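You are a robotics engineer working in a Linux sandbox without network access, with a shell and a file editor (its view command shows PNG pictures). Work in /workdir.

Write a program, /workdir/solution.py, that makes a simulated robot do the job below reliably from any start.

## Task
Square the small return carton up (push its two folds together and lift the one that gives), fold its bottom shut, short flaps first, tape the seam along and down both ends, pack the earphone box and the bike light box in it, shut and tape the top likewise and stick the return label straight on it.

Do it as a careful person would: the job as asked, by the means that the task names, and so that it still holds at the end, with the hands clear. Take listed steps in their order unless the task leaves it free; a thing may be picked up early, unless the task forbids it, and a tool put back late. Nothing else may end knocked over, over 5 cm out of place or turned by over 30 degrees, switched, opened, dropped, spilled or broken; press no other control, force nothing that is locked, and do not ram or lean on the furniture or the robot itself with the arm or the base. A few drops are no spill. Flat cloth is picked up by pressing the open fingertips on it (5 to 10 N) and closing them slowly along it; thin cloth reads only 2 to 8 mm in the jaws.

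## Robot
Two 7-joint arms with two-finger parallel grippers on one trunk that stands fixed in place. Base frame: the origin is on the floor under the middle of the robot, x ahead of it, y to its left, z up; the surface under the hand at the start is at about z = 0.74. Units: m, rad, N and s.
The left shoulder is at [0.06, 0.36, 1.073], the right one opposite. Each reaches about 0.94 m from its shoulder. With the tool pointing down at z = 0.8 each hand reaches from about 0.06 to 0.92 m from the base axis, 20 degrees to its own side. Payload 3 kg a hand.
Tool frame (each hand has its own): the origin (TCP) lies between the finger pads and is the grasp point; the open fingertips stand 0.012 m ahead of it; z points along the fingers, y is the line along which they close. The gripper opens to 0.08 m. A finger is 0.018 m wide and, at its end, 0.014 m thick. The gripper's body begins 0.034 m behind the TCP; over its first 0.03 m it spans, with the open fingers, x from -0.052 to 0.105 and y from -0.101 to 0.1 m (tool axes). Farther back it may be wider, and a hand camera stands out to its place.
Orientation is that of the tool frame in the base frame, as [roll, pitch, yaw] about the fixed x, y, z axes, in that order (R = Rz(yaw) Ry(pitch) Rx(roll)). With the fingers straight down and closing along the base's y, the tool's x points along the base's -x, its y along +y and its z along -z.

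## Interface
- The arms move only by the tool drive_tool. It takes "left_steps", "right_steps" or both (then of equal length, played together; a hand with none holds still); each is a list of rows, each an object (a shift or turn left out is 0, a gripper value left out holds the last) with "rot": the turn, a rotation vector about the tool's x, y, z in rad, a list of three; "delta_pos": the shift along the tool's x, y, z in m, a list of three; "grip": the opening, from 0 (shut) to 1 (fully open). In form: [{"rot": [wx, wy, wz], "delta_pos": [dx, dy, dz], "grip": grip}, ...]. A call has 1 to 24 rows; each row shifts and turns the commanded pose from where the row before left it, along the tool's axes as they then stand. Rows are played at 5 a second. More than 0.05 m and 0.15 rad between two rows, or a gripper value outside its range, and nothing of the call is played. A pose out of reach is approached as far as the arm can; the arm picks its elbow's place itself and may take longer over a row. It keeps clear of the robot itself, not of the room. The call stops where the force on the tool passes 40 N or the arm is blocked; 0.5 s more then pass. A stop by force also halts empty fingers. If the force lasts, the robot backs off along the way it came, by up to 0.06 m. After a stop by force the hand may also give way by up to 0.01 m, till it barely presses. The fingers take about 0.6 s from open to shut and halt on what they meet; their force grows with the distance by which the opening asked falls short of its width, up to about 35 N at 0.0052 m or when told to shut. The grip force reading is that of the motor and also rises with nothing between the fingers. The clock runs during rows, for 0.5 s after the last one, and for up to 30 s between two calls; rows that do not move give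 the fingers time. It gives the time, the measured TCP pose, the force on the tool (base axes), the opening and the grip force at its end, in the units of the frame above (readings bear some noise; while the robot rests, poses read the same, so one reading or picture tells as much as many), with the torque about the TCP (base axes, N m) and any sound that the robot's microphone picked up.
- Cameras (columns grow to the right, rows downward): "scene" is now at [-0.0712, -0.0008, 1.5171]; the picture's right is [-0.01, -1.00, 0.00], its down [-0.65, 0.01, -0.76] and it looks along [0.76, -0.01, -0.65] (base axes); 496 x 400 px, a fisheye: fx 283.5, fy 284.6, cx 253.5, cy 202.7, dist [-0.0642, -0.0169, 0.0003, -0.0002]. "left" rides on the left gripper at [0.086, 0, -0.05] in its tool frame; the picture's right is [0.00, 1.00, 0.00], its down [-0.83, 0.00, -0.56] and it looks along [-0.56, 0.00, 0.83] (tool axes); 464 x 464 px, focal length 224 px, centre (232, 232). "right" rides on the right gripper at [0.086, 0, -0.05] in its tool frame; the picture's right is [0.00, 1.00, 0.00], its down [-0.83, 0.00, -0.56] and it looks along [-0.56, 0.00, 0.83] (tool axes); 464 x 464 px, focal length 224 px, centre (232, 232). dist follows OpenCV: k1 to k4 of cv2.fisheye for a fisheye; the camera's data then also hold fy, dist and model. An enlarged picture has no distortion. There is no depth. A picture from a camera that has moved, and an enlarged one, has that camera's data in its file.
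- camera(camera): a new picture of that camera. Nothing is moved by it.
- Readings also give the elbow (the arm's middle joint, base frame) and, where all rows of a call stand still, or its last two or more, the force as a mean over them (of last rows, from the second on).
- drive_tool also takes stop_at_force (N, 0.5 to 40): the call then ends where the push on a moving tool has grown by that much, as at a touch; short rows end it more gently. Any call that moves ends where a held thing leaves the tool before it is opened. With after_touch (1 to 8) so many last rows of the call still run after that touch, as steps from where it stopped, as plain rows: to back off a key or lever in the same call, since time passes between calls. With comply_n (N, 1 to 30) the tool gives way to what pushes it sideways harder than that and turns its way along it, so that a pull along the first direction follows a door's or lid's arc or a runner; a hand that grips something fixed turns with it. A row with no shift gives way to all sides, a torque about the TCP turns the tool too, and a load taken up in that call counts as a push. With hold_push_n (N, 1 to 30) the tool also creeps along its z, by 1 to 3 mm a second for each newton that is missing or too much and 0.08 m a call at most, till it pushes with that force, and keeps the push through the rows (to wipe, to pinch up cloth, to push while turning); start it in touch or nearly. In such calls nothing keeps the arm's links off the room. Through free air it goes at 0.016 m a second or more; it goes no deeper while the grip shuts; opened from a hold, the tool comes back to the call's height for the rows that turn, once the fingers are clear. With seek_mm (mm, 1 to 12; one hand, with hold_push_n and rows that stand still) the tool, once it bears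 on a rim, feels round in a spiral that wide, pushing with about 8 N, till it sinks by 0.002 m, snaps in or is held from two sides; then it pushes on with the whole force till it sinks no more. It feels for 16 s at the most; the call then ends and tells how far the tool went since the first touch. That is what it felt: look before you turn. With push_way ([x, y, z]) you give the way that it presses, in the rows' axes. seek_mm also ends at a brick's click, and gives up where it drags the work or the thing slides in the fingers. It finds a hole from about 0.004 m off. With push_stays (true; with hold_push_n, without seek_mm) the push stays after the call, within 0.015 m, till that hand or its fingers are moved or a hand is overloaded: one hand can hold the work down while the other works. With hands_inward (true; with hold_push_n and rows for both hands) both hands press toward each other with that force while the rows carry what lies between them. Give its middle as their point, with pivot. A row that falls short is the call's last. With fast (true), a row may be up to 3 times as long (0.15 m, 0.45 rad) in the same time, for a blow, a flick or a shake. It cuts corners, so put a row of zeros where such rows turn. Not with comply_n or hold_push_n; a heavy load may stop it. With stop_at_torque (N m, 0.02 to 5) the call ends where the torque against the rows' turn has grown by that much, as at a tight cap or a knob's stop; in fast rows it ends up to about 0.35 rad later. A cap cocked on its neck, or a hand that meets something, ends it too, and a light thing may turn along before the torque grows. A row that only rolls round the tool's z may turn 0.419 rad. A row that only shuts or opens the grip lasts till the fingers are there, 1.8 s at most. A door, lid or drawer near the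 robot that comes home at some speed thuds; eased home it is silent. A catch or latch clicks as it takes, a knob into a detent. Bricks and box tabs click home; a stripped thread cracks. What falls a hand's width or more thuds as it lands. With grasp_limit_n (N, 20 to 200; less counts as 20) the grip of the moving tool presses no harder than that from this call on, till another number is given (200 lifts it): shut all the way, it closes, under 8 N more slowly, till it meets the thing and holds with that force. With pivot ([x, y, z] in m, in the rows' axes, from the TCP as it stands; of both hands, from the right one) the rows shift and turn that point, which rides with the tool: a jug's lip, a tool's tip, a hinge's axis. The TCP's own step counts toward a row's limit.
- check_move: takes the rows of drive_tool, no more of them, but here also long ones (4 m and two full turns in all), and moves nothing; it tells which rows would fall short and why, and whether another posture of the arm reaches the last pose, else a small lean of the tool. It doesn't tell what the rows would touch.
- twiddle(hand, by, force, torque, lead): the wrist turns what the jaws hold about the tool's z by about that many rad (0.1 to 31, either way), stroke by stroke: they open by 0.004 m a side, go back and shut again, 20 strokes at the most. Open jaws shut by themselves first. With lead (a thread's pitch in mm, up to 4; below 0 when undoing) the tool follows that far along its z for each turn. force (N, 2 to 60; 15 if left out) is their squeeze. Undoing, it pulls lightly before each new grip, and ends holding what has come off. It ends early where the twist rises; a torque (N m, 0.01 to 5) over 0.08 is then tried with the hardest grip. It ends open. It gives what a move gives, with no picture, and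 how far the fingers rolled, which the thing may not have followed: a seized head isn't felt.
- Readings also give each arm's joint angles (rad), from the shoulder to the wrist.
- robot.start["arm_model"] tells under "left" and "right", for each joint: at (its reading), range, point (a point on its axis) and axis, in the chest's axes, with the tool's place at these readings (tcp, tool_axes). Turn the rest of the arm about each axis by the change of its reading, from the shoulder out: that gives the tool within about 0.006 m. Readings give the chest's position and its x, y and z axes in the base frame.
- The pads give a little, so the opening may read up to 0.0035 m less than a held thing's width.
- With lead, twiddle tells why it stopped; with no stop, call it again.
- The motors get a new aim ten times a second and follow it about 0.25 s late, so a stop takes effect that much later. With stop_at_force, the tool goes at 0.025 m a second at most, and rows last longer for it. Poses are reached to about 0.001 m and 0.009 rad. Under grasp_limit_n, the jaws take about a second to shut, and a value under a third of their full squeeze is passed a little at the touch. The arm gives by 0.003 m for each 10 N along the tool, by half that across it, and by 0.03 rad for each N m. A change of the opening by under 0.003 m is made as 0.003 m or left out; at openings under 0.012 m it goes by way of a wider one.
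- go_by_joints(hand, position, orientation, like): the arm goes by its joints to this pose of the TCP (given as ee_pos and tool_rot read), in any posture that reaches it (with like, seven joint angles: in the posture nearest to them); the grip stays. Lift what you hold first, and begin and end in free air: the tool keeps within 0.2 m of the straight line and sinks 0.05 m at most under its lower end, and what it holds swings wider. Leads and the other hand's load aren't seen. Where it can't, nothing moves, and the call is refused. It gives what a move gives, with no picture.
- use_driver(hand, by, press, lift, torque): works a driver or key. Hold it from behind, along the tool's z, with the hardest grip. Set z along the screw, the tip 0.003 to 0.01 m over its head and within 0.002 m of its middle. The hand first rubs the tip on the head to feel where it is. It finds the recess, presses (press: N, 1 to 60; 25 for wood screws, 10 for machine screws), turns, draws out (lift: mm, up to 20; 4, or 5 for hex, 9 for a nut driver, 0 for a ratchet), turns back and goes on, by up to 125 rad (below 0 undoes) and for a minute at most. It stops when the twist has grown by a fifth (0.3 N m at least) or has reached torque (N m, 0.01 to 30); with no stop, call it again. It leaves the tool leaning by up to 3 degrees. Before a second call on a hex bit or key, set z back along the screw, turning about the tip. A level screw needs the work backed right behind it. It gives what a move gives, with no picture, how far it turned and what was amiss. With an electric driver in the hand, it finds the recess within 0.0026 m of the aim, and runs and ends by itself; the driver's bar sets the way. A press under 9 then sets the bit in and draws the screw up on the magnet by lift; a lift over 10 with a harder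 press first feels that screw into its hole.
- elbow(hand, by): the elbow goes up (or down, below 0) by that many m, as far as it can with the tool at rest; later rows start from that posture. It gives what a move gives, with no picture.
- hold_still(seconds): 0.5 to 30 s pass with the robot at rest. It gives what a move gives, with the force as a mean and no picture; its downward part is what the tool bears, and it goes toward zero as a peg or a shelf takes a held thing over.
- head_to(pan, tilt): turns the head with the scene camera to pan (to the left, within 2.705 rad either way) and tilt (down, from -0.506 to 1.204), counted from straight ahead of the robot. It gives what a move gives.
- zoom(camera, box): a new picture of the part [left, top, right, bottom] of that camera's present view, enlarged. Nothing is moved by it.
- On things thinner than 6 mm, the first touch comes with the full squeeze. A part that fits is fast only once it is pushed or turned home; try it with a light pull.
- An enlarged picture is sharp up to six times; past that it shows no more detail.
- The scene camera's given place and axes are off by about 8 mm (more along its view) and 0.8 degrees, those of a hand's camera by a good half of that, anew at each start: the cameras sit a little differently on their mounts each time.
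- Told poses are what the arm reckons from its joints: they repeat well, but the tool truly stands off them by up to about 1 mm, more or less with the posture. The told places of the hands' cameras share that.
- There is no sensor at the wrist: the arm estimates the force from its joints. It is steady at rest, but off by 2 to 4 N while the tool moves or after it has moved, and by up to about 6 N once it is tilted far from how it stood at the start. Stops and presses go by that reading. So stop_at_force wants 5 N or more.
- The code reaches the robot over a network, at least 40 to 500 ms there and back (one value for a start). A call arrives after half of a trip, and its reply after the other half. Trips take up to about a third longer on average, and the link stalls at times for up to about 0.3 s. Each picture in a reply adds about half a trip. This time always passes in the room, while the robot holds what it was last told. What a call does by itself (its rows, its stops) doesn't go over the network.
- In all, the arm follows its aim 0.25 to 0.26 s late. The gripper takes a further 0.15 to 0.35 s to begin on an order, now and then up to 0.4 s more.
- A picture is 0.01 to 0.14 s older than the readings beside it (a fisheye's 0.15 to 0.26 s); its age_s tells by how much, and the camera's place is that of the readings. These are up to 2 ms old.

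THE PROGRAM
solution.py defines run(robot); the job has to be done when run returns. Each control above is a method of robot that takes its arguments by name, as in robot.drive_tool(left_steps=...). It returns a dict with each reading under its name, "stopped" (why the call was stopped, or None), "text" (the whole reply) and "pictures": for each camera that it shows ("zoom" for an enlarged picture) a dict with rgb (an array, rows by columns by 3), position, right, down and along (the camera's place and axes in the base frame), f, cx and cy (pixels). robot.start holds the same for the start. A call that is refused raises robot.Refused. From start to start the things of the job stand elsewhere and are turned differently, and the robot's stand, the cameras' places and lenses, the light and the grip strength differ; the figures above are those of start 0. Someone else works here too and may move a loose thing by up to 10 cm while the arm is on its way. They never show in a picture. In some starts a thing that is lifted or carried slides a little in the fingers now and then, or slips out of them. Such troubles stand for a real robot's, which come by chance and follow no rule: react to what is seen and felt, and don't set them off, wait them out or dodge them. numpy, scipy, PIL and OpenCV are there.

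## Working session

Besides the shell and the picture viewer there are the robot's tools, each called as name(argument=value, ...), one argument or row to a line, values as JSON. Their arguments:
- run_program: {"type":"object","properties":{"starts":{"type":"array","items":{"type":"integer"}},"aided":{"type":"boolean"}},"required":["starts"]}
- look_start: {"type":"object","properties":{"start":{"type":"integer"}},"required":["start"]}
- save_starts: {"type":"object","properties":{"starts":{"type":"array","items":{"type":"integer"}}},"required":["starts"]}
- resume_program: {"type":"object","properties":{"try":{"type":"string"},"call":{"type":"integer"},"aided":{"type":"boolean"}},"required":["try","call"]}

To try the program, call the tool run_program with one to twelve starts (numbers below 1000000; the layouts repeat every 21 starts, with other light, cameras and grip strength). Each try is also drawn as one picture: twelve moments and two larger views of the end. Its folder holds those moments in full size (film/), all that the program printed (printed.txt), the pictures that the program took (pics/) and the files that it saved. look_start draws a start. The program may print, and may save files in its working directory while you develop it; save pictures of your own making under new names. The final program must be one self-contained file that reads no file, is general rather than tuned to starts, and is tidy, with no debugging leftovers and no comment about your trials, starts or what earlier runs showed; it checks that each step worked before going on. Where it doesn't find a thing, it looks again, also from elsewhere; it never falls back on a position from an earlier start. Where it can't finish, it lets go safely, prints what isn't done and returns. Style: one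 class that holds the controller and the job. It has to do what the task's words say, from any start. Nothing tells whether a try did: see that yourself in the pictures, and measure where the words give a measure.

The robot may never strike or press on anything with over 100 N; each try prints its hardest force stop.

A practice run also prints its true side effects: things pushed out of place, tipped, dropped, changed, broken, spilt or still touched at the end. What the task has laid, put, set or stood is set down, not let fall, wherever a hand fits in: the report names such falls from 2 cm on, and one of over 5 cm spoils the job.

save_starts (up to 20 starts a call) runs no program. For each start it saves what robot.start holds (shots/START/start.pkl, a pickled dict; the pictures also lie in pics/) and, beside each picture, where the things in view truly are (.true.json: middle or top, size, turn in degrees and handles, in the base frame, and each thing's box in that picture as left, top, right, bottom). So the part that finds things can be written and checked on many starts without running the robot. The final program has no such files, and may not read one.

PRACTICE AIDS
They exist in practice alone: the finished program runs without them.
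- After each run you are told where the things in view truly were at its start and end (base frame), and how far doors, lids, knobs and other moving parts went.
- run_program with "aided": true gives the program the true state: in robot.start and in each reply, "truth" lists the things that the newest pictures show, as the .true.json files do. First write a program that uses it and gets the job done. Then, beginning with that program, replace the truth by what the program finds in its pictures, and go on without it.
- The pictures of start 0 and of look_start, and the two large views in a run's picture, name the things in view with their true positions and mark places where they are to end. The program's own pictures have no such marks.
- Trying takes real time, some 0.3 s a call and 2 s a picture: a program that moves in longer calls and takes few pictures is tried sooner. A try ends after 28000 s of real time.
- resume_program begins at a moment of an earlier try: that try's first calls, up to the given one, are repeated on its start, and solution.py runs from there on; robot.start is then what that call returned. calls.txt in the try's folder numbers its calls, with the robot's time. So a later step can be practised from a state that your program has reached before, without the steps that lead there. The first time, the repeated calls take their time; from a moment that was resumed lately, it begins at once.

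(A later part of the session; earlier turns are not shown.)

```bash
cd /workdir; sed -n 800,1200p job.py
```

```text
            raise Trouble('the fold has slipped from the fingers')
        self.go('left', left(85, 0.02, 0.002), step=0.003)
        self.go('left', left(85, 0.05, 0.03), left(85, 0.12, 0.2), self.parked('left'))
        self.go('right', *[right(angle, 0.002, np.interp(angle, [106, 126], [-0.0065, -0.003]))
                           for angle in range(90, 135, 4)], rest=2)
        self.report('overbent')
        self.wait(20)
        self.go('right', *[right(angle, 0.002, -0.002) for angle in range(128, 91, -4)])
        self.go('right', right(92, 0.002, 0.01), step=0.003)
        self.shift('right', vec(-0.02, -0.03, 0.1))
        self.carton = frame(x, tube, 0)

    def square_up(self):
        self.find_carton()
        for _ in range(10):
            in_place = close(self.carton, self.squaring_place(), 0.02, 2.5)
            self.attempt(self.push_folds_together if in_place else self.slide_flat)
            self.find_carton()
            if self.stance == 'lying' and self.shear > -10:
                return
        raise Trouble('the carton does not stay square')

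    def lift_tube(self):
        """Takes the lying tube by its upper flap, stands it bottom up and turns it to the work place."""
        start, goal = self.carton, self.work_place()
        half_height = FLAP + WALL / 2
        grasp = vec(0.019 - half_height, 0, HALF_W + CARD / 2)

        def held(place, pitch=0.0, lift=0.0, back=0.0):
            middle = vec(-back, 0, TABLE + half_height * sin(pitch) + (HALF_W + CARD) * cos(pitch) + lift)
            return place.pose(middle + ry(pitch) @ grasp, ry(pitch) @ down(-90) @ rx(90))

        self.go('right', (vec(0.5, -0.05, 1.08), down(200), 0.05))
        self.jump('right', held(start, lift=0.12, back=0.055), [1.32, 0.72, -0.35, 1.93, -1.95, 1.14, 1.19])
        self.go('right', held(start, back=0.055))
        self.go('right', held(start), step=0.015, rest=1)
        self.grip('right', 0.0, limit=30)
        self.report('pinched')
        if abs(self.opening('right') - CARD) > 0.0025:
            raise Trouble('the flap is not between the fingers')
        stood, turned = frame(0.6, max(0.06, goal.y + 0.02), 0), frame(goal.x - 0.006, goal.y, goal.yaw - 90)
        path = [held(between(start, stood, pitch / 90), pitch, np.interp(pitch, [0, 10, 30, 90], [0, 0.01, 0.025, 0.02]))
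                for pitch in range(0, 91, 10)]
        path += [held(between(stood, turned, share), 90, 0.02) for share in np.linspace(0.1, 1, 10)]
        self.carton = frame(stood.x, stood.y, 35)
        self.go('right', *path, step=0.02, turn=0.1, rest=1)
        self.go('right', held(turned, 90), step=0.005, rest=2)
        self.grip('right', 0.04)
        self.shift('right', up(0.06), step=0.02)
        self.carton, self.stance = goal, 'bottom up'

    def stand_bottom_up(self):
        for _ in range(4):
            self.attempt(self.lift_tube)
            self.find_carton(*sorted((('bottom up', OPEN), ('lying', OPEN)), key=lambda state: state[0] != self.stance))
            if self.stance == 'bottom up':
                return
        raise Trouble('the carton cannot be stood up')

    # ---------------------------------------------------------------- shifting the standing carton

    def tow(self):
        """Takes the open carton by its right long flap and slides it to the work place."""
        start, goal, lean = self.carton, self.work_place(), rx(-self.flaps[1])

        def on_flap(place, lift=0.0, opening=None):
            return place.pose(vec(0, -HALF_W, self.rim) + lean @ vec(0, -CARD / 2, FLAP - 0.016 + lift), lean @ down(180), opening)

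        self.go('right', on_flap(start, 0.08, 0.05))
        self.go('right', on_flap(start), step=0.015, rest=1)
        self.grip('right', 0.0, limit=30)
        self.report('towing')
        if abs(self.opening('right') - CARD) > 0.0025:
            raise Trouble('the flap is not between the fingers')
        self.go('right', *[on_flap(between(start, goal, share)) for share in np.linspace(0.1, 1, 10)], step=0.012, turn=0.08, rest=2)
        self.carton = goal
        self.grip('right', 0.04)
        self.go('right', on_flap(goal, 0.06), step=0.02)

    def push_round(self, angle):
        """Pushes the carton at opposite corners, so that it turns clockwise on the spot."""
        start = self.carton
        faces = [(side * spot, side * outward) for side in (1, -1)
                 for spot, outward in ((vec(-HALF_L - CARD, 0.05, 0), vec(-1, 0, 0)), (vec(-0.05, -HALF_W - CARD, 0), vec(0, -1, 0)))]
        spot, outward = max(faces, key=lambda face: (rz(start.yaw - angle / 2) @ face[0])[1] / np.linalg.norm(face[0]))

        def hands(turn, gap, lift=0.0):
            place = frame(start.x, start.y, start.yaw - turn, self.rim - 0.012 + lift)
            finger = abs(place.axes @ outward) @ vec(0.013, 0.009, 0)
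            return {hand: (place.point(side * (spot + outward * (finger + gap))), down(90 * side, -10), 0.0)
                    for hand, side in SIDE.items()}

        self.both(hands(0, 0.012, 0.07))
        self.both(hands(0, 0.012), step=0.02)
        self.carton = frame(start.x, start.y, start.yaw - angle / 2)
        self.both(*[hands(turn, 0) for turn in np.linspace(0, angle, 19)], step=0.008, rest=1)
        self.both(hands(angle, 0.012), hands(angle, 0.012, 0.07), step=0.015)
        self.carton = frame(start.x, start.y, start.yaw - angle)

    def slide_carton(self, goal):
        """Takes the standing carton between the open fingers of both hands and slides it to a place."""
        start = self.carton

        def hands(place, gap, lift=0.0):
            return {hand: place.pose(vec(0, SIDE[hand] * (HALF_W + CARD + 0.011 + gap), self.rim - 0.012 + lift),
                                     down(90 * SIDE[hand], -10), 0.08) for hand in HANDS}

        self.both(hands(start, 0.015, 0.1))
        self.both(hands(start, 0.015), step=0.02)
        self.both(hands(start, -0.003), step=0.004, rest=1)
        self.report('between the hands')
        self.both(*[hands(between(start, goal, share), -0.003) for share in np.linspace(0.2, 1, 5)], step=0.008, turn=0.05, rest=1)
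        self.both(hands(goal, 0.015), step=0.005)
        self.both(hands(goal, 0.015, 0.1), step=0.025)
        self.carton = goal

    def bring_to_work_place(self, distance=0.02, angle=4):
        """Turns and slides the standing carton till it is at the work place; a small rest is put up with."""
        goal = self.work_place()
        for tries in range(7):
            if close(self.carton, goal, distance + 0.003 * tries, angle + 0.7 * tries):
                return
            if self.flaps in (OPEN, SPREAD):
                self.attempt(self.tow)
            elif self.carton.yaw - goal.yaw > 25:
                self.attempt(self.push_round, min(self.carton.yaw - goal.yaw, 92))
            else:
                self.attempt(self.slide_carton, goal)
            self.find_carton()
        raise Trouble('the carton cannot be brought to its place')

    def turn_round(self):
        """Makes the carton's ends change places."""
        self.carton = frame(self.carton.x, self.carton.y, self.carton.yaw + 180)
        self.front_is_left = not self.front_is_left
        self.taped = {{'near end': 'far end', 'far end': 'near end'}.get(part, part) for part in self.taped}
        self.bring_to_work_place()

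    # ---------------------------------------------------------------- folding

    def fold_short_flaps(self):
        """Pinches both short flaps to true the carton, then pushes them in past level till their creases keep the fold."""
        def hands(out, tip, opening, twist=0.0):
            far_lean = -np.interp(out, [0.002, 0.024, 0.038], [15, 21, 25]) - np.interp(tip, [0.06, 0.09], [0, 8])
            return {hand: self.at(end * (HALF_L + out), y, tip + TIP - 0.004, down(twist - 90, lean), opening)
                    for hand, end, y, lean in (('left', -1, -0.002, 0), ('right', 1, 0.0076, far_lean))}

        self.both(hands(0.002, 0.12, 0.05))
        self.both(hands(0.002, 0.058, 0.05), step=0.02)
        self.both(hands(0.002, 0.058, 0.0, 1.0), rest=6, grasp_limit_n=200)
        self.report('trued')
        self.both(hands(0.002, 0.058, 0.012, 1.0), rest=3)
        self.both(hands(0.002, 0.092, 0.012), hands(0.036, 0.092, 0.012), hands(0.04, 0.048, 0.012), step=0.02)
        self.both(*[hands(0.04 - 0.014 * k, 0.048 - 0.016 * k, 0.012 + 0.068 * k) for k in np.linspace(0, 1, 12)], rest=2)
        self.both(hands(0.026, 0.02, 0.08), hands(0.024, 0.0, 0.08), step=0.005, rest=2)
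        self.both(hands(0.024, -0.012, 0.08), step=0.004, rest=2)
        self.wait(7)
        self.report('short flaps held')
        given = all(self.lag(hand)[2] < 0.009 for hand in HANDS)
        self.both(hands(0.024, 0.03, 0.08), step=0.012)
        self.both(hands(0.024, 0.12, 0.08))
        if not given:
            raise Trouble('a short flap has jammed')

    def fold_long_flaps(self):
        """The left hand holds the short flaps while the right turns one long flap in; then it sweeps the other."""
        def pinch(angle, x, lift=0.0):
            return self.at(*(vec(x, -HALF_W, lift) + rx(-angle) @ vec(0, -CARD / 2, 0.052)), rx(-angle) @ down(0, 90))

        def hold(tip):
            return self.at(0, -0.013, tip + 0.0145, down(-90, 25), 0.08)

        def sweep(angle, gap=0.0, lift=0.0):
            r = np.interp(angle, [0, 90], [0.056, 0.035])
            y = HALF_W - r * sin(angle) + (CARD + gap) * cos(angle) - 0.04
            y = max(y, HALF_W - FLAP * sin(angle) + CARD + gap - 0.04) if angle < 0 else y
            return self.at(-0.005, y, r * cos(angle) + (CARD + gap) * sin(angle) + TIP + lift, down(180), 0.08)

        left_angle, right_angle = self.flaps[:2]
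        short_flaps_loose = right_angle <= 0
        self.move(left=hold(0.12), right=(self.carton.point(vec(-0.1, -0.25, 1.08)), down(200), 0.05))
        self.jump('right', pinch(right_angle, -0.19, 0.06), [1.15, 0.33, -0.3, 2.33, -1.88, 1.31, -0.43])
        self.move(left=hold(0.03 if short_flaps_loose else 0.12), right=pinch(right_angle, -0.16), step=0.025)
        self.move(left=hold(-0.001 if short_flaps_loose else 0.12), right=pinch(right_angle, -0.098), step=0.01, rest=1)
        self.grip('right', 0.0, limit=200)
        self.report('holding')
        if abs(self.opening('right') - CARD) > 0.0025:
            raise Trouble('the long flap is not between the fingers')
        if short_flaps_loose:
            self.go('right', *[pinch(angle, -0.098) for angle in np.arange(right_angle, 46, 4)], rest=1)
            p, axes, _ = hold(0)
            self.go('left', (p - 0.03 * axes[:, 2],), step=0.01)
            self.shift('left', up(0.1))
        self.move(left=sweep(left_angle, 0.018, 0.07), right=pinch(65, -0.098))
        self.go('left', sweep(left_angle, 0.018), step=0.025)
        self.go('left', *[sweep(angle) for angle in np.arange(left_angle, 66, 5)], step=0.01, rest=1)
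        self.grip('right', 0.012)
        self.go('right', pinch(65, -0.17), step=0.015)
        self.go('left', sweep(80), sweep(90, -0.008), step=0.004, rest=2)
        self.report('straddled')
        self.shift('right', vec(-0.04, -0.12, 0.08))
        self.jump('right', (vec(0.52, -0.3, 1.05), down(180)), HOME['right'])
        self.wait(2)
        self.shift('left', up(0.05), step=0.012)

    def bend_flaps(self, action, goal, *partly):
        """Works on the flaps until they are seen to rest at the given angles."""
        for _ in range(3):
            before = self.flaps
            possible = (goal, before, *partly) if self.attempt(action) else (before, *partly)
            self.find_carton(*[(self.stance, flaps) for flaps in dict.fromkeys(possible)])
            if self.flaps == goal:
                return
        raise Trouble('the flaps do not stay as they are bent')

    def fold_shut(self):
        self.bring_to_work_place(0.016, 7)
        long_flap = self.flaps[0]
        self.bend_flaps(self.fold_short_flaps, (long_flap, long_flap, SHORT_FOLD, SHORT_FOLD))
        self.bend_flaps(self.fold_long_flaps, FOLDED, FOLDED, (long_flap, *FOLDED[1:]))

    # ---------------------------------------------------------------- the tape gun

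    def gun_crowding(self):
        """How far the gun's handle has to come to the left for the palm to clear the label feeder."""
        feeder = self.things['label'].point(block(np.linspace(-0.05, 0.093, 15), span(0.059), (0,)))
        feeder = self.things['tape gun'].local(feeder)
        beside = feeder[abs(feeder[:, 0] - GUN_GRIP[0]) < 0.04, 1]
        return np.clip(beside.max(initial=-1.0) - GUN_GRIP[1] + 0.114, 0, 0.025)

    @staticmethod
    def on_handle(gun, height=0.0, opening=None):
        """The right hand's pose on the handle of a lying gun, or above it."""
        return gun.pose(GUN_GRIP + up(height), down(180), opening)

    def find_gun(self):
        """Hovers over the gun and gives its place."""
        def hover(gun):
            p, axes, _ = self.on_handle(gun, 0.09)
            high = vec(min(p[0], 0.72), p[1], max(self.rim + 0.09, 0.95))
            if self.is_parked('right') and abs(gun.yaw) > 30:
                self.go('right', (high, down(180 + gun.yaw / 2), 0.08), (high, axes))
            self.go('right', (p, axes, 0.08), rest=2)

        self.park('right')
        return self.approach('tape gun', hover)

    def give_gun_room(self):
        """Where the feeder leaves the palm no room, the fingers draw the handle away from it."""
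        gun = self.find_gun()
        for _ in range(3):
            shift = self.gun_crowding()
            if shift < 0.005:
                break
            self.things['tape gun'] = frame(*gun.point(vec(0, shift, 0))[:2], gun.yaw)
            self.go('right', *[self.on_handle(self.things['tape gun'], height) for height in (0.04, 0)], step=0.015, rest=1)
            self.go('right', *[(*self.aim['right'], width) for width in np.linspace(0.08, 0.02, 13)], rest=3, grasp_limit_n=200)
            self.report('gun drawn aside')
            self.let_gun_go()
            gun = self.find_gun()
        self.gun_home = gun

    def grip_gun(self):
        gun = self.find_gun()
        self.go('right', self.on_handle(gun, 0.04, 0.05), self.on_handle(gun), step=0.015, rest=1)
        self.grip('right', 0.0, limit=200)
        self.gun_slide = np.zeros(2)
        self.report('gun gripped')
        if abs(self.opening('right') - HANDLE_WIDTH) > 0.004:
            raise Trouble('the tape gun is not in the hand')

    def let_gun_go(self):
        self.carried = None
        self.grip('right', 0.05)
        self.shift('right', up(0.09), step=0.03)

    def slide_gun(self, goal):
        """Slides the lying gun by its handle; it is swung crosswise only beyond the carton and the feeder."""
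        self.grip_gun()
        start, room = self.things['tape gun'], vec(0.82, self.gun_line + 0.04, 0)
        path = []
        for share in np.linspace(0, 1, 21):
            place = between(start, goal, share)
            place = between(place, frame(*room[:2], place.yaw), sin(place.yaw) ** 2 * min(1, 4 * share, 4 - 4 * share))
            path.append(self.on_handle(place, 0.002))
        self.go('right', *path, step=0.012, turn=0.08, rest=1)
        self.report('gun slid')
        self.let_gun_go()

    def measure_gun_slide(self):
        """Sees how far the handle has slid toward the fingertips and pivoted between the pads."""
        picture = self.picture('right')

        def shape(slide, pivot, along):
            return [picture.tcp + (handle_solid() @ down(180) @ ry(pivot).T + vec(along, 0, slide)) @ picture.tool.T]

        values, quality = fit([(picture, lambda rgb: np.clip(2.4 * tint(rgb, 'tape gun'), -0.3, 1.3), shape)],
                              (*self.gun_slide, -0.008), (0.005, 15, 0.01), (0.012, 0.008, 0.005, 0.003, 0.002), 0.004)
        if quality > 0.4:
            self.gun_slide = values[:2]
        self.report('gun slide %s %.2f' % (np.round(values * [1000, 1, 1000], 1), quality))

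    def with_gun(self, p, axes, opening=None):
        """The hand's pose that puts the gun where a hand at the given pose would have it if it had not slid."""
        slide, pivot = self.gun_slide
        axes = axes @ ry(-pivot)
        return p - slide * axes[:, 2], axes, opening

    @staticmethod
    def gun_axes(turn):
        """The hand's axes some way through the turn of 120 degrees that takes the gun from lying to upright."""
        spin = Rotation.from_matrix(GUN_UPRIGHT @ down(180).T).as_rotvec(degrees=True)
        return rz(-0.45 * max(0, turn - 50)) @ turning(spin * turn / 120) @ down(180)

    def gun_raising(self, gun):
        """Poses that turn a lying gun nearly upright while its head, too heavy for the grip, slides on the table."""
        head = gun.point(GUN_GRIP + down(180) @ ROLLER) * vec(1, 1, 0)
        poses = [self.on_handle(gun)[:2]]
        for turn, share in zip((2, 6, 12, 20, 30, 40, 50, 60, 70, 80, GUN_LEAN), (0, 0, 0.03, 0.15, 0.35, 0.55, 0.75, 0.9, 1, 1, 1)):
            axes = rz(gun.yaw * (1 - share)) @ self.gun_axes(turn)
            lean = np.hypot(*axes[:2, 2])
            height = max(-0.029 * axes[2, 2] + 0.006 * lean, -0.025 * axes[2, 2] + ROLLER_R * lean)
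            poses.append((head + vec((0.78 - head[0]) * share, 0, TABLE + height + 0.001) - axes @ ROLLER, axes))
        return poses

    def take_gun(self):
        self.grip_gun()
        self.carried = SimpleNamespace(hand='right', set_down=self.lay_gun_down)
        self.go('right', *self.gun_raising(self.things['tape gun'])[1:], step=0.02, turn=0.1)
        self.shift('right', up(0.03), step=0.015, rest=2)
        self.measure_gun_slide()
        if np.any(abs(self.gun_slide) > (0.009, 4.5)):
            raise Trouble('the tape gun has slid in the fingers')

    def lay_gun_down(self):
        """Lays the gun in its place, from the air or from wherever the hand is in raising it."""
        p, axes = self.gun_raising(self.gun_home)[-1]
        if self.aim['right'][0][2] > p[2] + 0.01:
            self.go('right', (p + up(0.03), axes), step=0.03, turn=0.12, rest=2)
            self.measure_gun_slide()
        poses = [self.with_gun(*pose) for pose in self.gun_raising(self.gun_home)]
        self.go('right', *[pose for pose in poses[:0:-1] if pose[0][2] < self.aim['right'][0][2] + 0.005], poses[0],
                step=0.02, turn=0.1, rest=1)
        self.report('gun back')
        self.let_gun_go()
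        self.things['tape gun'] = self.gun_home

    def tidy_gun(self):
        """Sees to it that the gun lies in its place, and tells whether it does."""
        for tries_left in range(4, -1, -1):
            if not self.attempt(self.search, 'tape gun'):
                break
            if close(self.things['tape gun'], self.gun_home, 0.025, 10):
                return True
            handle = self.carton.local(self.things['tape gun'].point(GUN_GRIP))
            if abs(handle[0]) < HALF_L + 0.1 and -HALF_W - 0.12 < handle[1] < 0 and self.carton.y < self.work_place().y + 0.08:
                self.attempt(self.slide_carton, frame(self.carton.x, self.work_place().y + 0.1, self.carton.yaw))
                self.find_carton()
            if tries_left:
                self.attempt(self.slide_gun, self.gun_home)
        print('The tape gun is not back in its place.')
        return False

    # ---------------------------------------------------------------- taping

    def roller(self, x, z, slant, y=0.0):
        """The right hand's pose with the gun's roller over the seam; slant leans the handle toward the robot."""
        axes = ry(-slant) @ GUN_UPRIGHT
        return self.with_gun(*self.at(*(vec(x, y, z) - axes @ ROLLER), axes))

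    def steadying(self, x, y, z, lean):
        """The open left hand leaning out beside the carton, with its upper fingertip over a point of the top."""
        axes = down(180) @ rx(lean)
        return self.at(*(vec(x, y, CARD + z) - axes @ vec(0, -0.04, TIP)), axes, 0.08)

    def steady_carton(self):
        self.go('left', self.steadying(0.03, 0.14, 0.05, 50), self.steadying(0.03, 0.056, 0.015, 50), step=0.03)
        self.go('left', self.steadying(0.03, 0.056, -0.009, 50), step=0.005, rest=2)

    def load(self):
        """The force on the gun in the carton's axes, and its torque about the fingers."""
        return np.append(self.force('right') @ self.carton.axes, self.now['right_torque'] @ self.axes('right')[:, 2])

    def roll(self, stops, inward, push, depth, tries):
        """Rolls along one face through stops (x, z, slant), keeping up a push. Where no tape is heard to run, it
        goes back and presses harder. Gives the depth that the push needed, or None if the tape did not take."""
        across = inward[0] < 0
        give = 0.0017 if across else 0.0005

        def pose(stop, deep):
            return self.roller(*(vec(*stop[:2]) + deep * inward), stop[2])

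        def missing():
            load = self.load() - self.idle_load
            return push - (load[3] / ROLLER[0] if across else -load[[0, 2]] @ inward)

        for _ in range(3 if across else 8):
            self.go('right', pose(stops[0], depth), step=0.004, rest=3)
            self.report('press %.4f %.1f' % (depth, push - missing()))
            if missing() < 0.15 * push:
                break
```

```bash
cd /workdir; sed -n 1200,1560p job.py
```

```text
                break
            depth += min(0.8 * give * missing(), 0.004)
        for start, end in zip(stops, stops[1:]):
            for attempt in range(tries):
                if attempt:
                    self.go('right', pose(end, depth - 0.012), pose(start, depth - 0.012), step=0.006)
                    depth += 0.002
                    self.go('right', pose(start, depth), step=0.004, rest=1)
                self.heard = ''
                self.go('right', pose(end, depth), step=0.005, turn=0.05, rest=3)
                self.report('roll %s %.4f %.1f %s' % (np.round(end, 3), depth, push - missing(), self.heard))
                if 'rip' in self.heard:
                    depth += np.clip(0.5 * give * missing(), -0.002, 0.002)
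                    break
            else:
                return None
        return depth

    def tape_far_end(self, first):
        """Tapes up the far end and round its edge, and tells whether the tape took."""
        wall, top = HALF_L + CARD + ROLLER_R, CARD + ROLLER_R
        self.go('right', self.roller(wall + 0.012, -TAIL, 6), step=0.02)
        depth = self.roll([(wall, z, 6) for z in (-TAIL, -0.033, -0.009)], vec(-1, 0), 5.6, 0.008, 2)
        if depth is not None:
            self.go('right', *[self.roller(wall - ROLLER_R + (ROLLER_R - depth) * cos(angle), (top - 0.004) * sin(angle), 6)
                               for angle in range(0, 76, 15)], step=0.003)
        self.go('right', self.roller(wall + (0.004 if depth is None else -0.002), top + 0.005, 6),
                self.roller(first, top + 0.005, 0), step=0.006)
        return depth is not None

    def tape_along(self, stops, depth):
        depth = self.roll([(x, CARD + ROLLER_R, slant) for x, slant in stops], vec(0, -1), 8, depth, 5)
        if depth is None:
            raise Trouble('the tape does not take on the seam')
        return depth

    def tape_near_end(self, depth):
        """Swings the gun round the near edge, tapes down that end and cuts the strip by tipping the gun."""
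        self.go('right', *[self.roller(-HALF_L - 0.021 * sin(angle), 0.02 * cos(angle), 6 + angle * 98 / 90)
                           for angle in range(0, 91, 10)], self.roller(-HALF_L - 0.021, -0.009, 104), step=0.005, rest=3)
        self.idle_load = self.load()
        if self.roll([(-HALF_L - CARD - ROLLER_R, z, 104) for z in (-0.009, -0.033, -TAIL)], vec(1, 0), 6.5, depth, 3) is None:
            raise Trouble('the tape does not take on the near end')
        self.taped.add('near end')
        self.heard = ''
        away = [self.roller(np.interp(slant, [24, 35, 55, 80, 104], [-0.2, -0.17, -0.155, -0.145, -0.135]), -TAIL, slant)
                for slant in range(104, 23, -8)] + [self.roller(-0.2, 0.04, 18)]
        for first in range(0, len(away), 4):
            self.go('right', *away[first:first + 4], step=0.02, turn=0.1)
            self.raise_elbow()
        self.report('away ' + self.heard)

    def carrying(self, x, y, z):
        """The right hand's pose with the roller at a point by the carton and the gun leaning toward its flat side."""
        return self.carton.point(vec(x, y, self.rim + z)) - self.gun_axes(GUN_LEAN) @ ROLLER, self.gun_axes(GUN_LEAN)

    def leave_carton(self):
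        self.go('right', self.carrying(-0.04, -0.17, 0.03), step=0.03, turn=0.12)
        self.raise_elbow()
        self.lay_gun_down()

    def break_off(self):
        """Lifts the gun clear in the middle of a strip and lays it down."""
        roller = self.carton.local(self.position('right') + self.axes('right') @ ROLLER)
        for _ in range(2):
            self.shift('right', up(self.rim + 0.1 - roller[2]) / 2, step=0.02, slack=1.0)
            self.raise_elbow()
        self.leave_carton()

    def lay_strip(self):
        """Lays one strip: up the far end if the grip is strong enough to press there, along the seam and down the
        near end. A seam that is taped already only gets the last part."""
        whole = 'seam' not in self.taped
        if whole:
            self.go('left', self.at(-0.04, 0, 0.08, down(180), 0.08))
            self.go('left', self.at(-0.04, 0, 0.05, down(180)), self.at(-0.04, 0, TIP - 0.005, down(180)), step=0.008)
        else:
            self.go('left', self.at(-0.02, 0.19, 0.14, down(180), 0.08))
            self.steady_carton()
        self.take_gun()
        first = HALF_L - 0.007 if whole else -0.02
        far_end = whole and 'far end' not in self.taped and self.now['right_finger_force'] > 28
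        start = (HALF_L + 0.04, -TAIL, 6) if far_end else (first, 0.03, -8)
        self.carried.set_down = self.break_off
        self.go('right', self.carrying(HALF_L + 0.06, -0.17, start[1]), self.roller(*start), step=0.03, turn=0.12, rest=3)
        self.idle_load = self.load()
        depth = 0.001
        if whole:
            far_end = far_end and self.tape_far_end(first)
            depth = self.tape_along([(first, 0), (0.08, -4), (0.055, -8)], depth)
            if far_end:
                self.taped.add('far end')
            self.shift('left', up(0.03), step=0.01)
            self.go('left', self.at(-0.04, 0.17, 0.06, down(180)), step=0.03)
            self.steady_carton()
        stops = np.linspace(min(first, 0.055), -HALF_L + 0.004, 6 if whole else 3)
        depth = self.tape_along([(x, np.interp(x, [-0.05, 0.055], [6, -8])) for x in stops], depth)
        self.taped.add('seam')
        self.tape_near_end(depth)
        self.leave_carton()

    def seam_shows_tape(self):
        """Whether the latest pictures show tape along the seam, at the height that it has in the present stance."""
        seam = self.carton.point(block(np.linspace(-0.1, 0.1, 11), span(0.012), (self.rim + CARD,)))
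        return max(share_like(picture, 'tape', seam) for picture in self.pictures) > 0.7

    def tape_seam(self):
        self.taped = set()
        if self.stance == 'bottom up':
            self.attempt(self.give_gun_room)
        for _ in range(8):
            if {'seam', 'near end'} <= self.taped:
                self.turn_round()
            self.bring_to_work_place()
            self.attempt(self.lay_strip)
            self.find_carton((self.stance, SHUT), (self.stance, FOLDED))
            if not self.seam_shows_tape():
                self.taped.discard('seam')
            self.flaps = SHUT if 'seam' in self.taped else self.flaps
            self.report('taped %s' % sorted(self.taped))
            gun_in_place = self.tidy_gun()
            if len(self.taped) == 3:
                return
            if not gun_in_place:
                raise Trouble('the tape gun cannot be brought back to its place')
        raise Trouble('the tape does not hold')

    # ---------------------------------------------------------------- turning over and packing

    def flip(self):
        """Clamps the long walls between the fingertips of both hands and turns the carton end over end."""
        start, goal = self.carton, self.work_place()
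        low, high, squeeze = TABLE + FLAP + WALL / 2, 0.925, -0.005

        def clamp(place, turn, middle, gap):
            slope = np.interp(turn, [0, 60, 120, 180], [12, 0, 0, -12])
            poses = {}
            for hand in HANDS:
                axes = down(90 * SIDE[hand], slope - 90)
                tip = vec(0, SIDE[hand] * (HALF_W + CARD + gap + 0.009 * abs(sin(slope))), -0.016)
                poses[hand] = place.pose(up(middle) + ry(turn) @ (tip - TIP * axes[:, 2]), ry(turn) @ axes, 0.08)
            return poses

        self.both({hand: self.at(0, 0.2 * SIDE[hand], 0.12, down(90 * SIDE[hand], -25), 0.08) for hand in HANDS})
        self.both(clamp(start, 0, low + 0.13, 0.05), clamp(start, 0, low, 0.012))
        self.both(clamp(start, 0, low, squeeze), step=0.003, rest=2)
        self.report('clamped')
        if (self.lag('left') - self.lag('right')) @ start.axes[:, 1] < 0.005:
            raise Trouble('the carton is not between the hands')
        self.both(clamp(start, 0, low + 0.015, squeeze), clamp(goal, 0, high, squeeze), step=0.012, rest=2)
        for turns in (range(5, 91, 5), range(95, 181, 5)):
            self.both(*[clamp(goal, turn, high, squeeze) for turn in turns], rest=2)
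        low = TABLE + CARD + WALL / 2
        self.both(clamp(goal, 180, low + 0.015, squeeze), step=0.015)
        self.both(clamp(goal, 180, low, squeeze), step=0.004, rest=2)
        self.report('set down')
        self.carton = goal
        self.both(clamp(goal, 180, low, 0.015), step=0.005)
        self.both(clamp(goal, 180, low + 0.04, 0.03), clamp(goal, 180, 1.04, 0.1))
        for hand in HANDS:
            self.jump(hand, self.parked(hand), HOME[hand])

    def turn_upright(self):
        for _ in range(3):
            self.bring_to_work_place(0.02, 6)
            self.attempt(self.flip)
            self.find_carton()
            if not self.seam_shows_tape():
                self.stance, self.flaps = 'upright', OPEN
                self.find_carton()
                return
        raise Trouble('the carton cannot be turned upright')

    def spread_long_flaps(self):
        """Bends both long flaps outward so that a hand fits into the carton."""
        def hands(angle, gap=0.0, lift=0.0):
            poses = {}
            for hand in HANDS:
                axes = down(90 * SIDE[hand], -25)
                edge = vec(0, SIDE[hand] * (HALF_W + 0.058 * sin(angle) - gap), 0.058 * cos(angle) + lift)
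                poses[hand] = self.at(*(edge - axes @ vec(0.009, 0, TIP)), axes, 0.05)
            return poses

        self.both(hands(0, 0.018, 0.08))
        self.both(hands(0, 0.018), step=0.02)
        self.both(*[hands(angle, np.interp(angle, [0, 25], [0.008, 0])) for angle in range(0, 56, 5)], rest=2)
        self.wait(6)
        self.both(hands(15, 0.01), step=0.01)
        self.both(hands(15, 0.01, 0.08))

    def in_carton(self, height):
        """The left hand's pose over the middle of the carton, leaning so that its camera clears the rim."""
        return self.at(0, 0.001, height, down(90, PACKING_TILT))

    def put_box_in(self, name):
        """Takes a box and sets it down in the middle of the carton, on what lies there."""
        reach, height = self.take_box(name, PACKING_TILT)
        x, y, _ = self.aim['left'][0]
        self.go('left', (vec(0.32 + x / 2, y, 0.98), down(90, PACKING_TILT)), self.in_carton(0.14), step=0.03)
        self.go('left', self.in_carton(0.05), step=0.02, rest=2)
        self.go('left', self.in_carton(TABLE + CARD + sum(self.packed.values()) + reach + 0.005 - self.rim), step=0.008, rest=2)
        self.report('inside')
        self.carried = None
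        self.grip('left', 0.075)
        self.go('left', self.in_carton(0.13), step=0.015)
        self.packed[name] = height

    def is_inside(self, name):
        self.go('left', self.in_carton(0.13), rest=2)
        floor = self.carton.point(block(np.arange(-0.1, 0.1, 0.005), np.arange(-0.07, 0.07, 0.005), (TABLE + 0.05,)))
        share = share_like(self.picture('left'), name, floor, 0.3)
        self.report('packed %s %.3f' % (name, share))
        return share > 0.035

    def pack(self):
        self.bring_to_work_place(0.03, 7)
        self.bend_flaps(self.spread_long_flaps, SPREAD, SPREAD)
        for name in BOXES:
            for _ in range(6):
                self.set_aside(name, 0.25)
                self.attempt(self.put_box_in, name)
                inside = self.is_inside(name)
                self.find_carton()
                if inside:
                    self.packed.setdefault(name, BOXES[name][2])
                    break
                self.packed.pop(name, None)
            else:
                raise Trouble('the %s cannot be packed' % name)

    # ---------------------------------------------------------------- the label

    @staticmethod
    def scooping(label, x, z, opening):
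        """The right hand leaning over a label, with the edge of its lower fingertip at a point along and above it."""
        axes = down(270) @ rx(90 - LABEL_PITCH)
        return label.pose(vec(x, 0, z) - axes @ vec(0, opening / 2, TIP), axes, opening)

    def holding_tab(self, label, angle, opening, lift=0.0):
        """The grip on the raised tab while the rest of the label stands on its far end at an angle."""
        body = 2 * LABEL_HALF[0] - LABEL_TAB
        return self.scooping(label, LABEL_HALF[0] - body * cos(angle) - 0.01 * cos(LABEL_PITCH),
                             body * sin(angle) + 0.01 * sin(LABEL_PITCH) + lift, opening)

    def take_label(self):
        """Raises the tab that overhangs the feeder with one finger, pinches it and peels the label off."""
        wide = 0.06

        def hover(label):
            outward = bearing('right', label.x - 0.14, label.y)
            wrist = np.clip((label.yaw - outward) / 12, -1.2, 1.2)
            self.grip('right', wide)
            self.jump('right', self.scooping(label, -0.09, 0.06, wide),
                      [np.radians(outward), 0.5, 0.0, 2.1, wrist, 0.2, -1.57 - 1.4 * wrist])
            self.wait(0.5)

        def raising(angle, opening, back=0.0):
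            edge = vec(LABEL_TAB - LABEL_HALF[0] - 0.028 * cos(angle) - back, 0.028 * sin(angle))
            return self.scooping(label, *(edge + 0.019 * vec(cos(LABEL_PITCH), -sin(LABEL_PITCH))), opening)

        label = self.approach('label', hover)
        self.go('right', self.scooping(label, -0.064, 0.005, wide), raising(-10, wide, 0.009), step=0.01)
        self.go('right', raising(-10, wide), step=0.004, rest=1)
        self.go('right', *[raising(angle, wide) for angle in range(-5, LABEL_PITCH + 1, 5)], rest=1)
        self.go('right', *[raising(LABEL_PITCH, width) for width in np.linspace(wide, 0, 16)], rest=4, grasp_limit_n=200)
        self.report('label pinched')
        self.go('right', *[self.scooping(label, x, z, 0) for x, z in ((-0.035, 0.025), (-0.05, 0.06), (-0.08, 0.16))], step=0.01)
        self.report('label peeled')

    def label_place(self):
        return frame(*self.carton.point(vec(0, HALF_W / 2, 0))[:2], self.carton.yaw, self.rim + CARD)

    def stick_label(self):
        """Lays the label on the front flap, far end first; the left hand pins it while the right lets go."""
        def pin(y, z):
            return self.steadying(0.042, y, z, 54)

        self.take_label()
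        place = self.label_place()
        self.jump('right', self.holding_tab(place, LABEL_PITCH + 5, 0, 0.06), [0.7, 0.5, 0.0, 1.9, -0.9, 0.55, 0.1])
        self.report('label over')
        self.go('right', self.holding_tab(place, LABEL_PITCH + 5, 0, 0.01), step=0.02)
        self.go('right', *[self.holding_tab(place, angle, 0) for angle in range(LABEL_PITCH + 5, -1, -5)], step=0.005, rest=2)
        self.report('label laid')
        self.go('left', pin(0.17, 0.1), pin(0.12, 0.015))
        self.go('left', pin(0.063, 0.012), pin(0.063, -0.007), step=0.006, rest=2)
        self.report('label pinned')
        self.go('right', *[self.holding_tab(place, 0, width) for width in (0.012, 0.02)], rest=3)
        self.shift('right', place.axes @ vec(-0.035, 0, 0.003), step=0.004, rest=2)
        self.report('label left')
        self.shift('right', place.axes @ vec(-0.035, -0.03, 0.08), step=0.015)
        self.jump('right', self.parked('right'), HOME['right'])
        self.go('left', pin(0.07, 0.04), step=0.01)
        self.report('label free')

    def press_label(self, label):
        """Presses the label on with the fingertips, from its far end to its tab."""
        for x in (0.035, 0.005, -0.025, -0.04):
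            self.go('left', label.pose(vec(x, 0, 0.035), down(180), 0.025))
            self.go('left', label.pose(vec(x, 0, TIP - 0.005), down(180)), step=0.006, rest=4)
            self.report('label pressed')
            self.go('left', label.pose(vec(x, 0, 0.035), down(180)), step=0.01)

    def see_label_on_carton(self):
        """The label's place on the front flap in the latest pictures, or None."""
        place = self.label_place()
        shape = slab_shape(*LABEL_HALF, self.rim + CARD + 0.001)
        views = [(picture, likeness(picture, 'label'), shape) for picture in self.pictures]
        values, quality = fit(views, (place.x, place.y, place.yaw), (0.01, 0.01, 6), (0.02, 0.012, 0.008, 0.005, 0.004), 0.008)
        self.report('label seen %s %.1f %.2f' % (np.round(place.local(vec(*values[:2], 0))[:2] * 1000, 1), values[2] - place.yaw, quality))
        return frame(*values, place.origin[2]) if quality > 0.4 else None

    def label_carton(self):
        if not self.front_is_left:
            self.turn_round()
        for _ in range(3):
            self.bring_to_work_place(0.02, 7)
            self.search('label')
            self.attempt(self.stick_label)
            self.find_carton()
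            label = self.see_label_on_carton()
            if label and self.attempt(self.press_label, label):
                self.find_carton()
                label = self.see_label_on_carton()
                if label and close(label, self.label_place(), 0.02, 8):
                    self.park(*HANDS)
                    return
                raise Trouble('the label does not sit straight')
        raise Trouble('the label cannot be stuck on')

    # ---------------------------------------------------------------- the job

    def report(self, what):
        pass

    def steps(self):
        return [('find the things', self.survey), ('clear the work area', self.clear_work_area),
                ('square the carton', self.square_up), ('stand it bottom up', self.stand_bottom_up),
                ('fold the bottom', self.fold_shut), ('tape the bottom', self.tape_seam),
                ('turn it upright', self.turn_upright), ('pack the boxes', self.pack),
                ('fold the top', self.fold_shut), ('tape the top', self.tape_seam), ('stick the label on', self.label_carton)]

    def run(self):
        steps = self.steps()
        for done, (_, step) in enumerate(steps):
            try:
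                step()
            except self.mishaps as mishap:
                self.let_go()
                print('Stopped:', mishap)
                print('Not done:', ', '.join(name for name, _ in steps[done:]))
                return
        print('The carton is packed, taped and labelled.')


def run(robot):
    Job(robot).run()
```

```bash
cd /workdir; cat dev.py; cat tmp/elb.py; cat x_drop.py; cat mk2.py; cat kp.py
```

```text
import pickle, traceback, time
from PIL import Image
np.set_printoptions(precision=4, suppress=True, linewidth=200)
FIRST, LAST = 'survey', 'label'
STATE = None
NAMES = ['survey', 'clear', 'square', 'stand', 'fold1', 'tape1', 'turn', 'pack', 'fold2', 'tape2', 'label']


def short_name(t):
    return t['name'].replace('small return carton ', '').replace('small return ', '')


class Spy:
    def __init__(self, robot, dev): self._r, self._d, self.start, self.Refused = robot, dev, robot.start, robot.Refused
    def __getattr__(self, name):
        f = getattr(self._r, name)
        def call(**kw):
            d = self._d
            try: r = f(**kw)
            except self.Refused as e:
                d.log('   !! refused', name, str(e)[:200]); raise
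            d.calls += 1
            for t in r.get('truth') or []: d.truth[short_name(t)] = dict(t, call=d.calls)
            print('###', d.calls, name, {k: (v if not k.endswith('steps') else len(v)) for k, v in kw.items()}, '\n', r['text'][:1500], file=d.text, flush=True)
            if 'right_elbow' in r: d.elbow = min(d.elbow, (r['right_elbow'][1], d.calls))
            for l in r['text'].split('\n'):
                if 'reach' in l or 'stopped' in l or 'thud' in l or 'left the' in l: d.log('   !!', d.calls, l[:260])
            return r
        return call


class Dev(Job):
    def __init__(self, robot):
        self.calls, self.truth, self.elbow, self.out = 0, {}, (0, 0), open('log.txt', 'w'); self.text = open('text.txt', 'w')
        self.kept = []
        super().__init__(Spy(robot, self))
        for t in robot.start.get('truth') or []: self.truth[short_name(t)] = dict(t, call=0)
    def log(self, *a): print(*a, file=self.out, flush=True)
    def fresh(self, back): return {k: t for k, t in self.truth.items() if t['call'] > self.calls - back}
    def picture(self, hand):
        p = super().picture(hand)
        self.kept.append(dict({k: v for k, v in vars(p).items() if k != 'rgb'}, call=self.calls, hand=hand, carton=(self.carton.x, self.carton.y, self.carton.yaw), stance=self.stance, flaps=self.flaps, truth=self.fresh(1)))
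        Image.fromarray(p.rgb.astype(np.uint8)).save(f'k{self.calls:04d}.png')
        pickle.dump(self.kept, open('kept.pkl', 'wb'))
        return p
    def attempt(self, action, *args):
        self.log(f"  > {action.__name__} {args if args and not hasattr(args[0], 'yaw') else ''} #{self.calls}")
        def wrapped(*a):
            try: action(*a)
            except self.mishaps as m:
                self.log('   !! MISHAP', m, [f.name for f in traceback.extract_tb(m.__traceback__)][1:]); raise
        return super().attempt(wrapped, *args)
    def true_carton(self, T):
        c = self.carton; rows = []; yaws = []
        for k, t in T.items():
            if k.endswith('flap'):
                p = c.local(np.array(t['pivot']))[:2]
                N = [vec(0, .075), vec(0, -.075)] if k.split()[0] in ('front', 'back') else [vec(.11, 0), vec(-.11, 0)]
                n = min(N, key=lambda n: np.linalg.norm(n - p)); rows.append((n, p))
                yaws.append((k.split()[0] in ('front', 'back'), wrap(np.degrees(np.arctan2(t['axis'][1], t['axis'][0])) - c.yaw, 90)))
        if not rows: return ''
        th = np.mean([y for l, y in yaws if l] or [y for l, y in yaws]); R = rz(th)[:2, :2]
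        return f"d{(np.mean([p - R @ n for n, p in rows], 0) * 1000).round(1)} {th:.1f}"
    def report(self, what):
        s = f"[{self.now['clock']:.0f} #{self.calls}] {what}:"
        word = what.split()[0]
        if word == 'see':
            kind = ' '.join(what.split()[1:-3]); name = {'tape gun': 'red tape gun', 'label': 'return label'}.get(kind, kind)
            if kind in self.things:
                e = self.things[kind]; s += f" ({e.x:.3f} {e.y:.3f} {e.yaw:.1f})"; t = self.fresh(1).get(name)
                if t: s += f" d{((vec(*t['centre'][:2]) - e.origin[:2]) * 1000).round(1)} {wrap(t['yaw'] - e.yaw, 90):.1f} tilt {t.get('tilt')} z {t['centre'][2]}"
        elif word == 'found':
            T = self.fresh(2); c = self.carton
            s += f" ({c.x:.3f} {c.y:.3f} {c.yaw:.1f}) | " + ' '.join(f"{k[0]}{k.split()[1][0]}={t['now']:g}" for k, t in sorted(T.items()) if 'now' in t and abs(t['now']) > 2.5 and k not in ('back wall', 'right wall'))
            if self.stance in ('bottom up', 'upright'): s += ' | ' + self.true_carton(T)
            elif 'back wall' in T: t = T['back wall']; s += f" | back wall {t['centre']} {np.degrees(np.arctan2(-t['axis'][1], -t['axis'][0])):.1f}"
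            if self.stance == 'upright': s += ' ' + str([(np.round(c.local(np.array(T[k]['centre'])), 3).tolist(), T[k]['yaw'], T[k]['tilt']) for k in BOXES if k in T and abs(T[k]['centre'][1] - c.y) < .15])
        elif word in ('match', 'pads', 'mounts', 'taped', 'packed') or what.startswith('gun slide'):
            pass
        elif what.startswith('label seen'):
            t = self.fresh(2).get('return label')
            if t: s += f" true {(self.label_place().local(np.array(t['centre'])) * 1000).round(1)} {wrap(t['yaw'] - self.carton.yaw, 90):.1f} tilt {t['tilt']} {t.get('foot_top_z')}"
        else:
            A = self.carton.axes
            for h in HANDS:
                if not self.is_parked(h): s += f" {h[0]} e{(self.lag(h) @ A * 1000).round(1)} F{(self.force(h) @ A).round(0)} w{self.opening(h) * 1000:.1f}"
            if 'gripped' in what: s += f" grip {self.now['right_finger_force']} {self.now['left_finger_force']}"
            if word == 'label' and what != 'label pressed':
                self.snap(what.replace(' ', '_'), 'scene', [170, 120, 370, 280]); t = self.fresh(1).get('return label')
                if t: s += f" true {(self.label_place().local(np.array(t['centre'])) * 1000).round(1)} {wrap(t['yaw'] - self.carton.yaw, 90):.1f} tilt {t['tilt']} {t.get('foot_top_z')}"
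        self.log(s)
    def snap(self, name, cam='right', box=None):
        r = self.robot.zoom(camera=cam, box=box) if box else self.robot.camera(camera=cam)
        p = list(r['pictures'].values())[0]
        Image.fromarray(np.asarray(p['rgb'], np.uint8)).save(f'v{self.calls:04d}_{name}.png')
    def end_views(self):
        self.park(*HANDS)
        for hand in HANDS:
            for side, slant, dist in ((self.carton.yaw + 180 - 35 * SIDE[hand], 55, .33), (self.carton.yaw + 50 * SIDE[hand], 50, .3)):
                cam = self.carton.point(up(self.rim - 0.03)) + dist * rz(side) @ vec(sin(slant), 0, cos(slant))
                A = down(side, 32 - slant)
                try:
                    self.go(hand, (self.aim[hand][0] * vec(1, 1, 0) + up(1.12),), (cam - A @ CAMERA, A), rest=2, slack=1.0); self.snap('end', hand)
                except self.mishaps as m: self.log('end view', m)
            self.park(hand)
    def run(self):
        f = lambda p: p and (float(p.x), float(p.y), float(p.yaw), float(p.origin[2]))
        plain = ('stance', 'flaps', 'front_is_left', 'gun_line', 'packed', 'taped', 'calls')
        if FIRST != 'survey':
            st = pickle.loads(STATE)
            for k in plain: setattr(self, k, st.get(k, 1))
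            self.carton, self.gun_home = frame(*st['carton']), st['gun_home'] and frame(*st['gun_home'])
            self.things = {n: frame(*v) for n, v in st['things'].items()}
            self.aim = {h: (np.array(p), np.array(R)) for h, (p, R) in st['aim'].items()}
            self.mounts = {h: (np.array(p), np.array(R)) for h, (p, R) in st['mounts'].items()}
            self.wait(0.5)
        for n, (_, step) in list(zip(NAMES, self.steps()))[NAMES.index(FIRST):NAMES.index(LAST) + 1]:
            self.log('=====', n, 'call', self.calls, 'clock', self.now['clock']); self.elbow = (0, 0)
            try: step()
            except Exception as e:
                self.log(traceback.format_exc()[-900:]); print('FAILED in', n, repr(e)[:200]); self.report('failed'); self.let_go(); return
            self.wait(0.5)
            self.log('elbow', self.elbow)
            st = dict({k: getattr(self, k) for k in plain}, carton=f(self.carton), gun_home=f(self.gun_home), things={k: f(v) for k, v in self.things.items()},
                      aim={h: (p.tolist(), R.tolist()) for h, (p, R) in self.aim.items()}, mounts={h: (p.tolist(), R.tolist()) for h, (p, R) in self.mounts.items()})
            pickle.dump(st, open(f'after_{n}.pkl', 'wb'))
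        if LAST == 'label': self.end_views()
        self.log('END', self.now['clock'], time.process_time()); print('DONE up to', LAST)


def run(robot):
    Dev(robot).run()
import sys,re
run=sys.argv[1]; a,b=int(sys.argv[2]),int(sys.argv[3]); hand=sys.argv[4] if len(sys.argv)>4 else 'right'
t=open(f'/workdir/runs/{run}/text.txt').read().split('### ')[1:]
for s in t:
    n=int(s.split()[0])
    if a<=n<=b:
        g=lambda k:(re.search(hand+'_'+k+r': (\[.*?\])',s) or [0,''])[1]
        if g('ee_pos'): print(n,s.split()[1],'p',g('ee_pos'),'r',g('tool_rot'),'q',g('joint angles'),'e',g('elbow'))


def run(robot):
    d = Dev(robot); d.survey(); d.clear_work_area(); d.square_up(); d.stand_bottom_up(); d.give_gun_room()
    rng = np.random.default_rng(int(abs(d.gun_home.x) * 1e6))
    for n in range(7):
        if n in (0, 1):
            d.log('DROP by sliding'); d.attempt(d.slide_gun, frame(0.8, d.gun_home.y + 0.03, (-100, 200)[n] + rng.uniform(-15, 15)))
        else:
            if not d.attempt(d.take_gun):
                if not d.tidy_gun(): return
                continue
            k = rng.integers(4)
            if k == 1: d.go('right', d.carrying(HALF_L + 0.06, -0.17, -TAIL), step=0.03)
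            if k >= 2: d.go('right', d.carrying(*[(0.0, -0.175, 0.01), (0.1, -0.19, -0.05)][k - 2]), step=0.03)
            d.log('DROP', k)
            d.grip('right', 0.05); d.wait(1); d.carried = None
            d.let_go()
        ok = d.attempt(d.search, 'tape gun'); g = d.things['tape gun']
        if not ok: d.picture('right')
        d.log('   LANDED', d.calls, int(ok), round(g.x, 3), round(g.y - d.gun_home.y, 3), round(g.yaw), d.fresh(3).get('red tape gun'))
        if not ok or not d.tidy_gun(): d.log('STUCK'); return
        d.find_carton(); d.bring_to_work_place()
import sys, pickle, re
first, last = sys.argv[1:3]
s = open('job.py').read() + open('dev.py').read().replace("FIRST, LAST = 'survey', 'label'", f"FIRST, LAST = {first!r}, {last!r}")
if len(sys.argv) > 3:
    b = open(sys.argv[3], 'rb').read(); s = s.replace('STATE = None', 'STATE = %r' % b); print('resume at call', pickle.loads(b)['calls'])
import os
if os.environ.get('X'): s += open(os.environ['X']).read()
open('solution.py', 'w').write(s); compile(s, 'solution.py', 'exec')
# offline access to pictures kept by dev runs
import sys; sys.path.insert(0,'/workdir')
from job import *
import pickle, glob, re, os
from PIL import Image
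np.set_printoptions(precision=1,suppress=True,linewidth=200)
def kept(run):
    out={}
    for k in pickle.load(open(f'/workdir/runs/{run}/kept.pkl','rb')):
        out[k['call']]=SimpleNamespace(**k,file=f'/workdir/runs/{run}/k{k["call"]:04d}.png')
    return out
def ld(p): p.rgb=np.asarray(Image.open(p.file).convert('RGB'),np.float32); return p
def draw(p,solids,box=None,k=2):
    im=cv2.resize(p.rgb,None,fx=k,fy=k,interpolation=cv2.INTER_CUBIC); im=(255*(np.clip(im,0,255)/255.)**.7).astype(np.uint8)
    if solids:
        w,n,c=outline(p,solids,.003); uv=(project(p,w@np.vstack(solids))+.5)*k-.5
        for u,v in uv: cv2.circle(im,(int(round(u)),int(round(v))),0,(0,255,255),-1)
    return im if box is None else im[box[1]*k:box[3]*k,box[0]*k:box[2]*k]
def sheet(ims,cols,name='/workdir/tmp/a.png'):
    h=max(i.shape[0] for i in ims); w=max(i.shape[1] for i in ims); rows=-(-len(ims)//cols); W=np.zeros((rows*h,cols*w,3),np.uint8)
    for n,i in enumerate(ims): W[n//cols*h:n//cols*h+i.shape[0],n%cols*w:n%cols*w+i.shape[1]]=i[...,:3]
    Image.fromarray(W).save(name)
def sees(run):
    for l in open(f'/workdir/runs/{run}/log.txt'):
        m=re.match(r'\[\d+ #(\d+)\] see ([a-z ]+) ([\d.-]+) ([\d.-]+)(?: \S+)?: \((\S+) (\S+) (\S+)\) d\[\s*(\S+)\s+(\S+?)\s*\] (\S+)',l)
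        if m: g=m.groups(); yield int(g[0]),g[1],vec(float(g[4])+float(g[7])/1e3,float(g[5])+float(g[8])/1e3,float(g[6])+float(g[9]))
```

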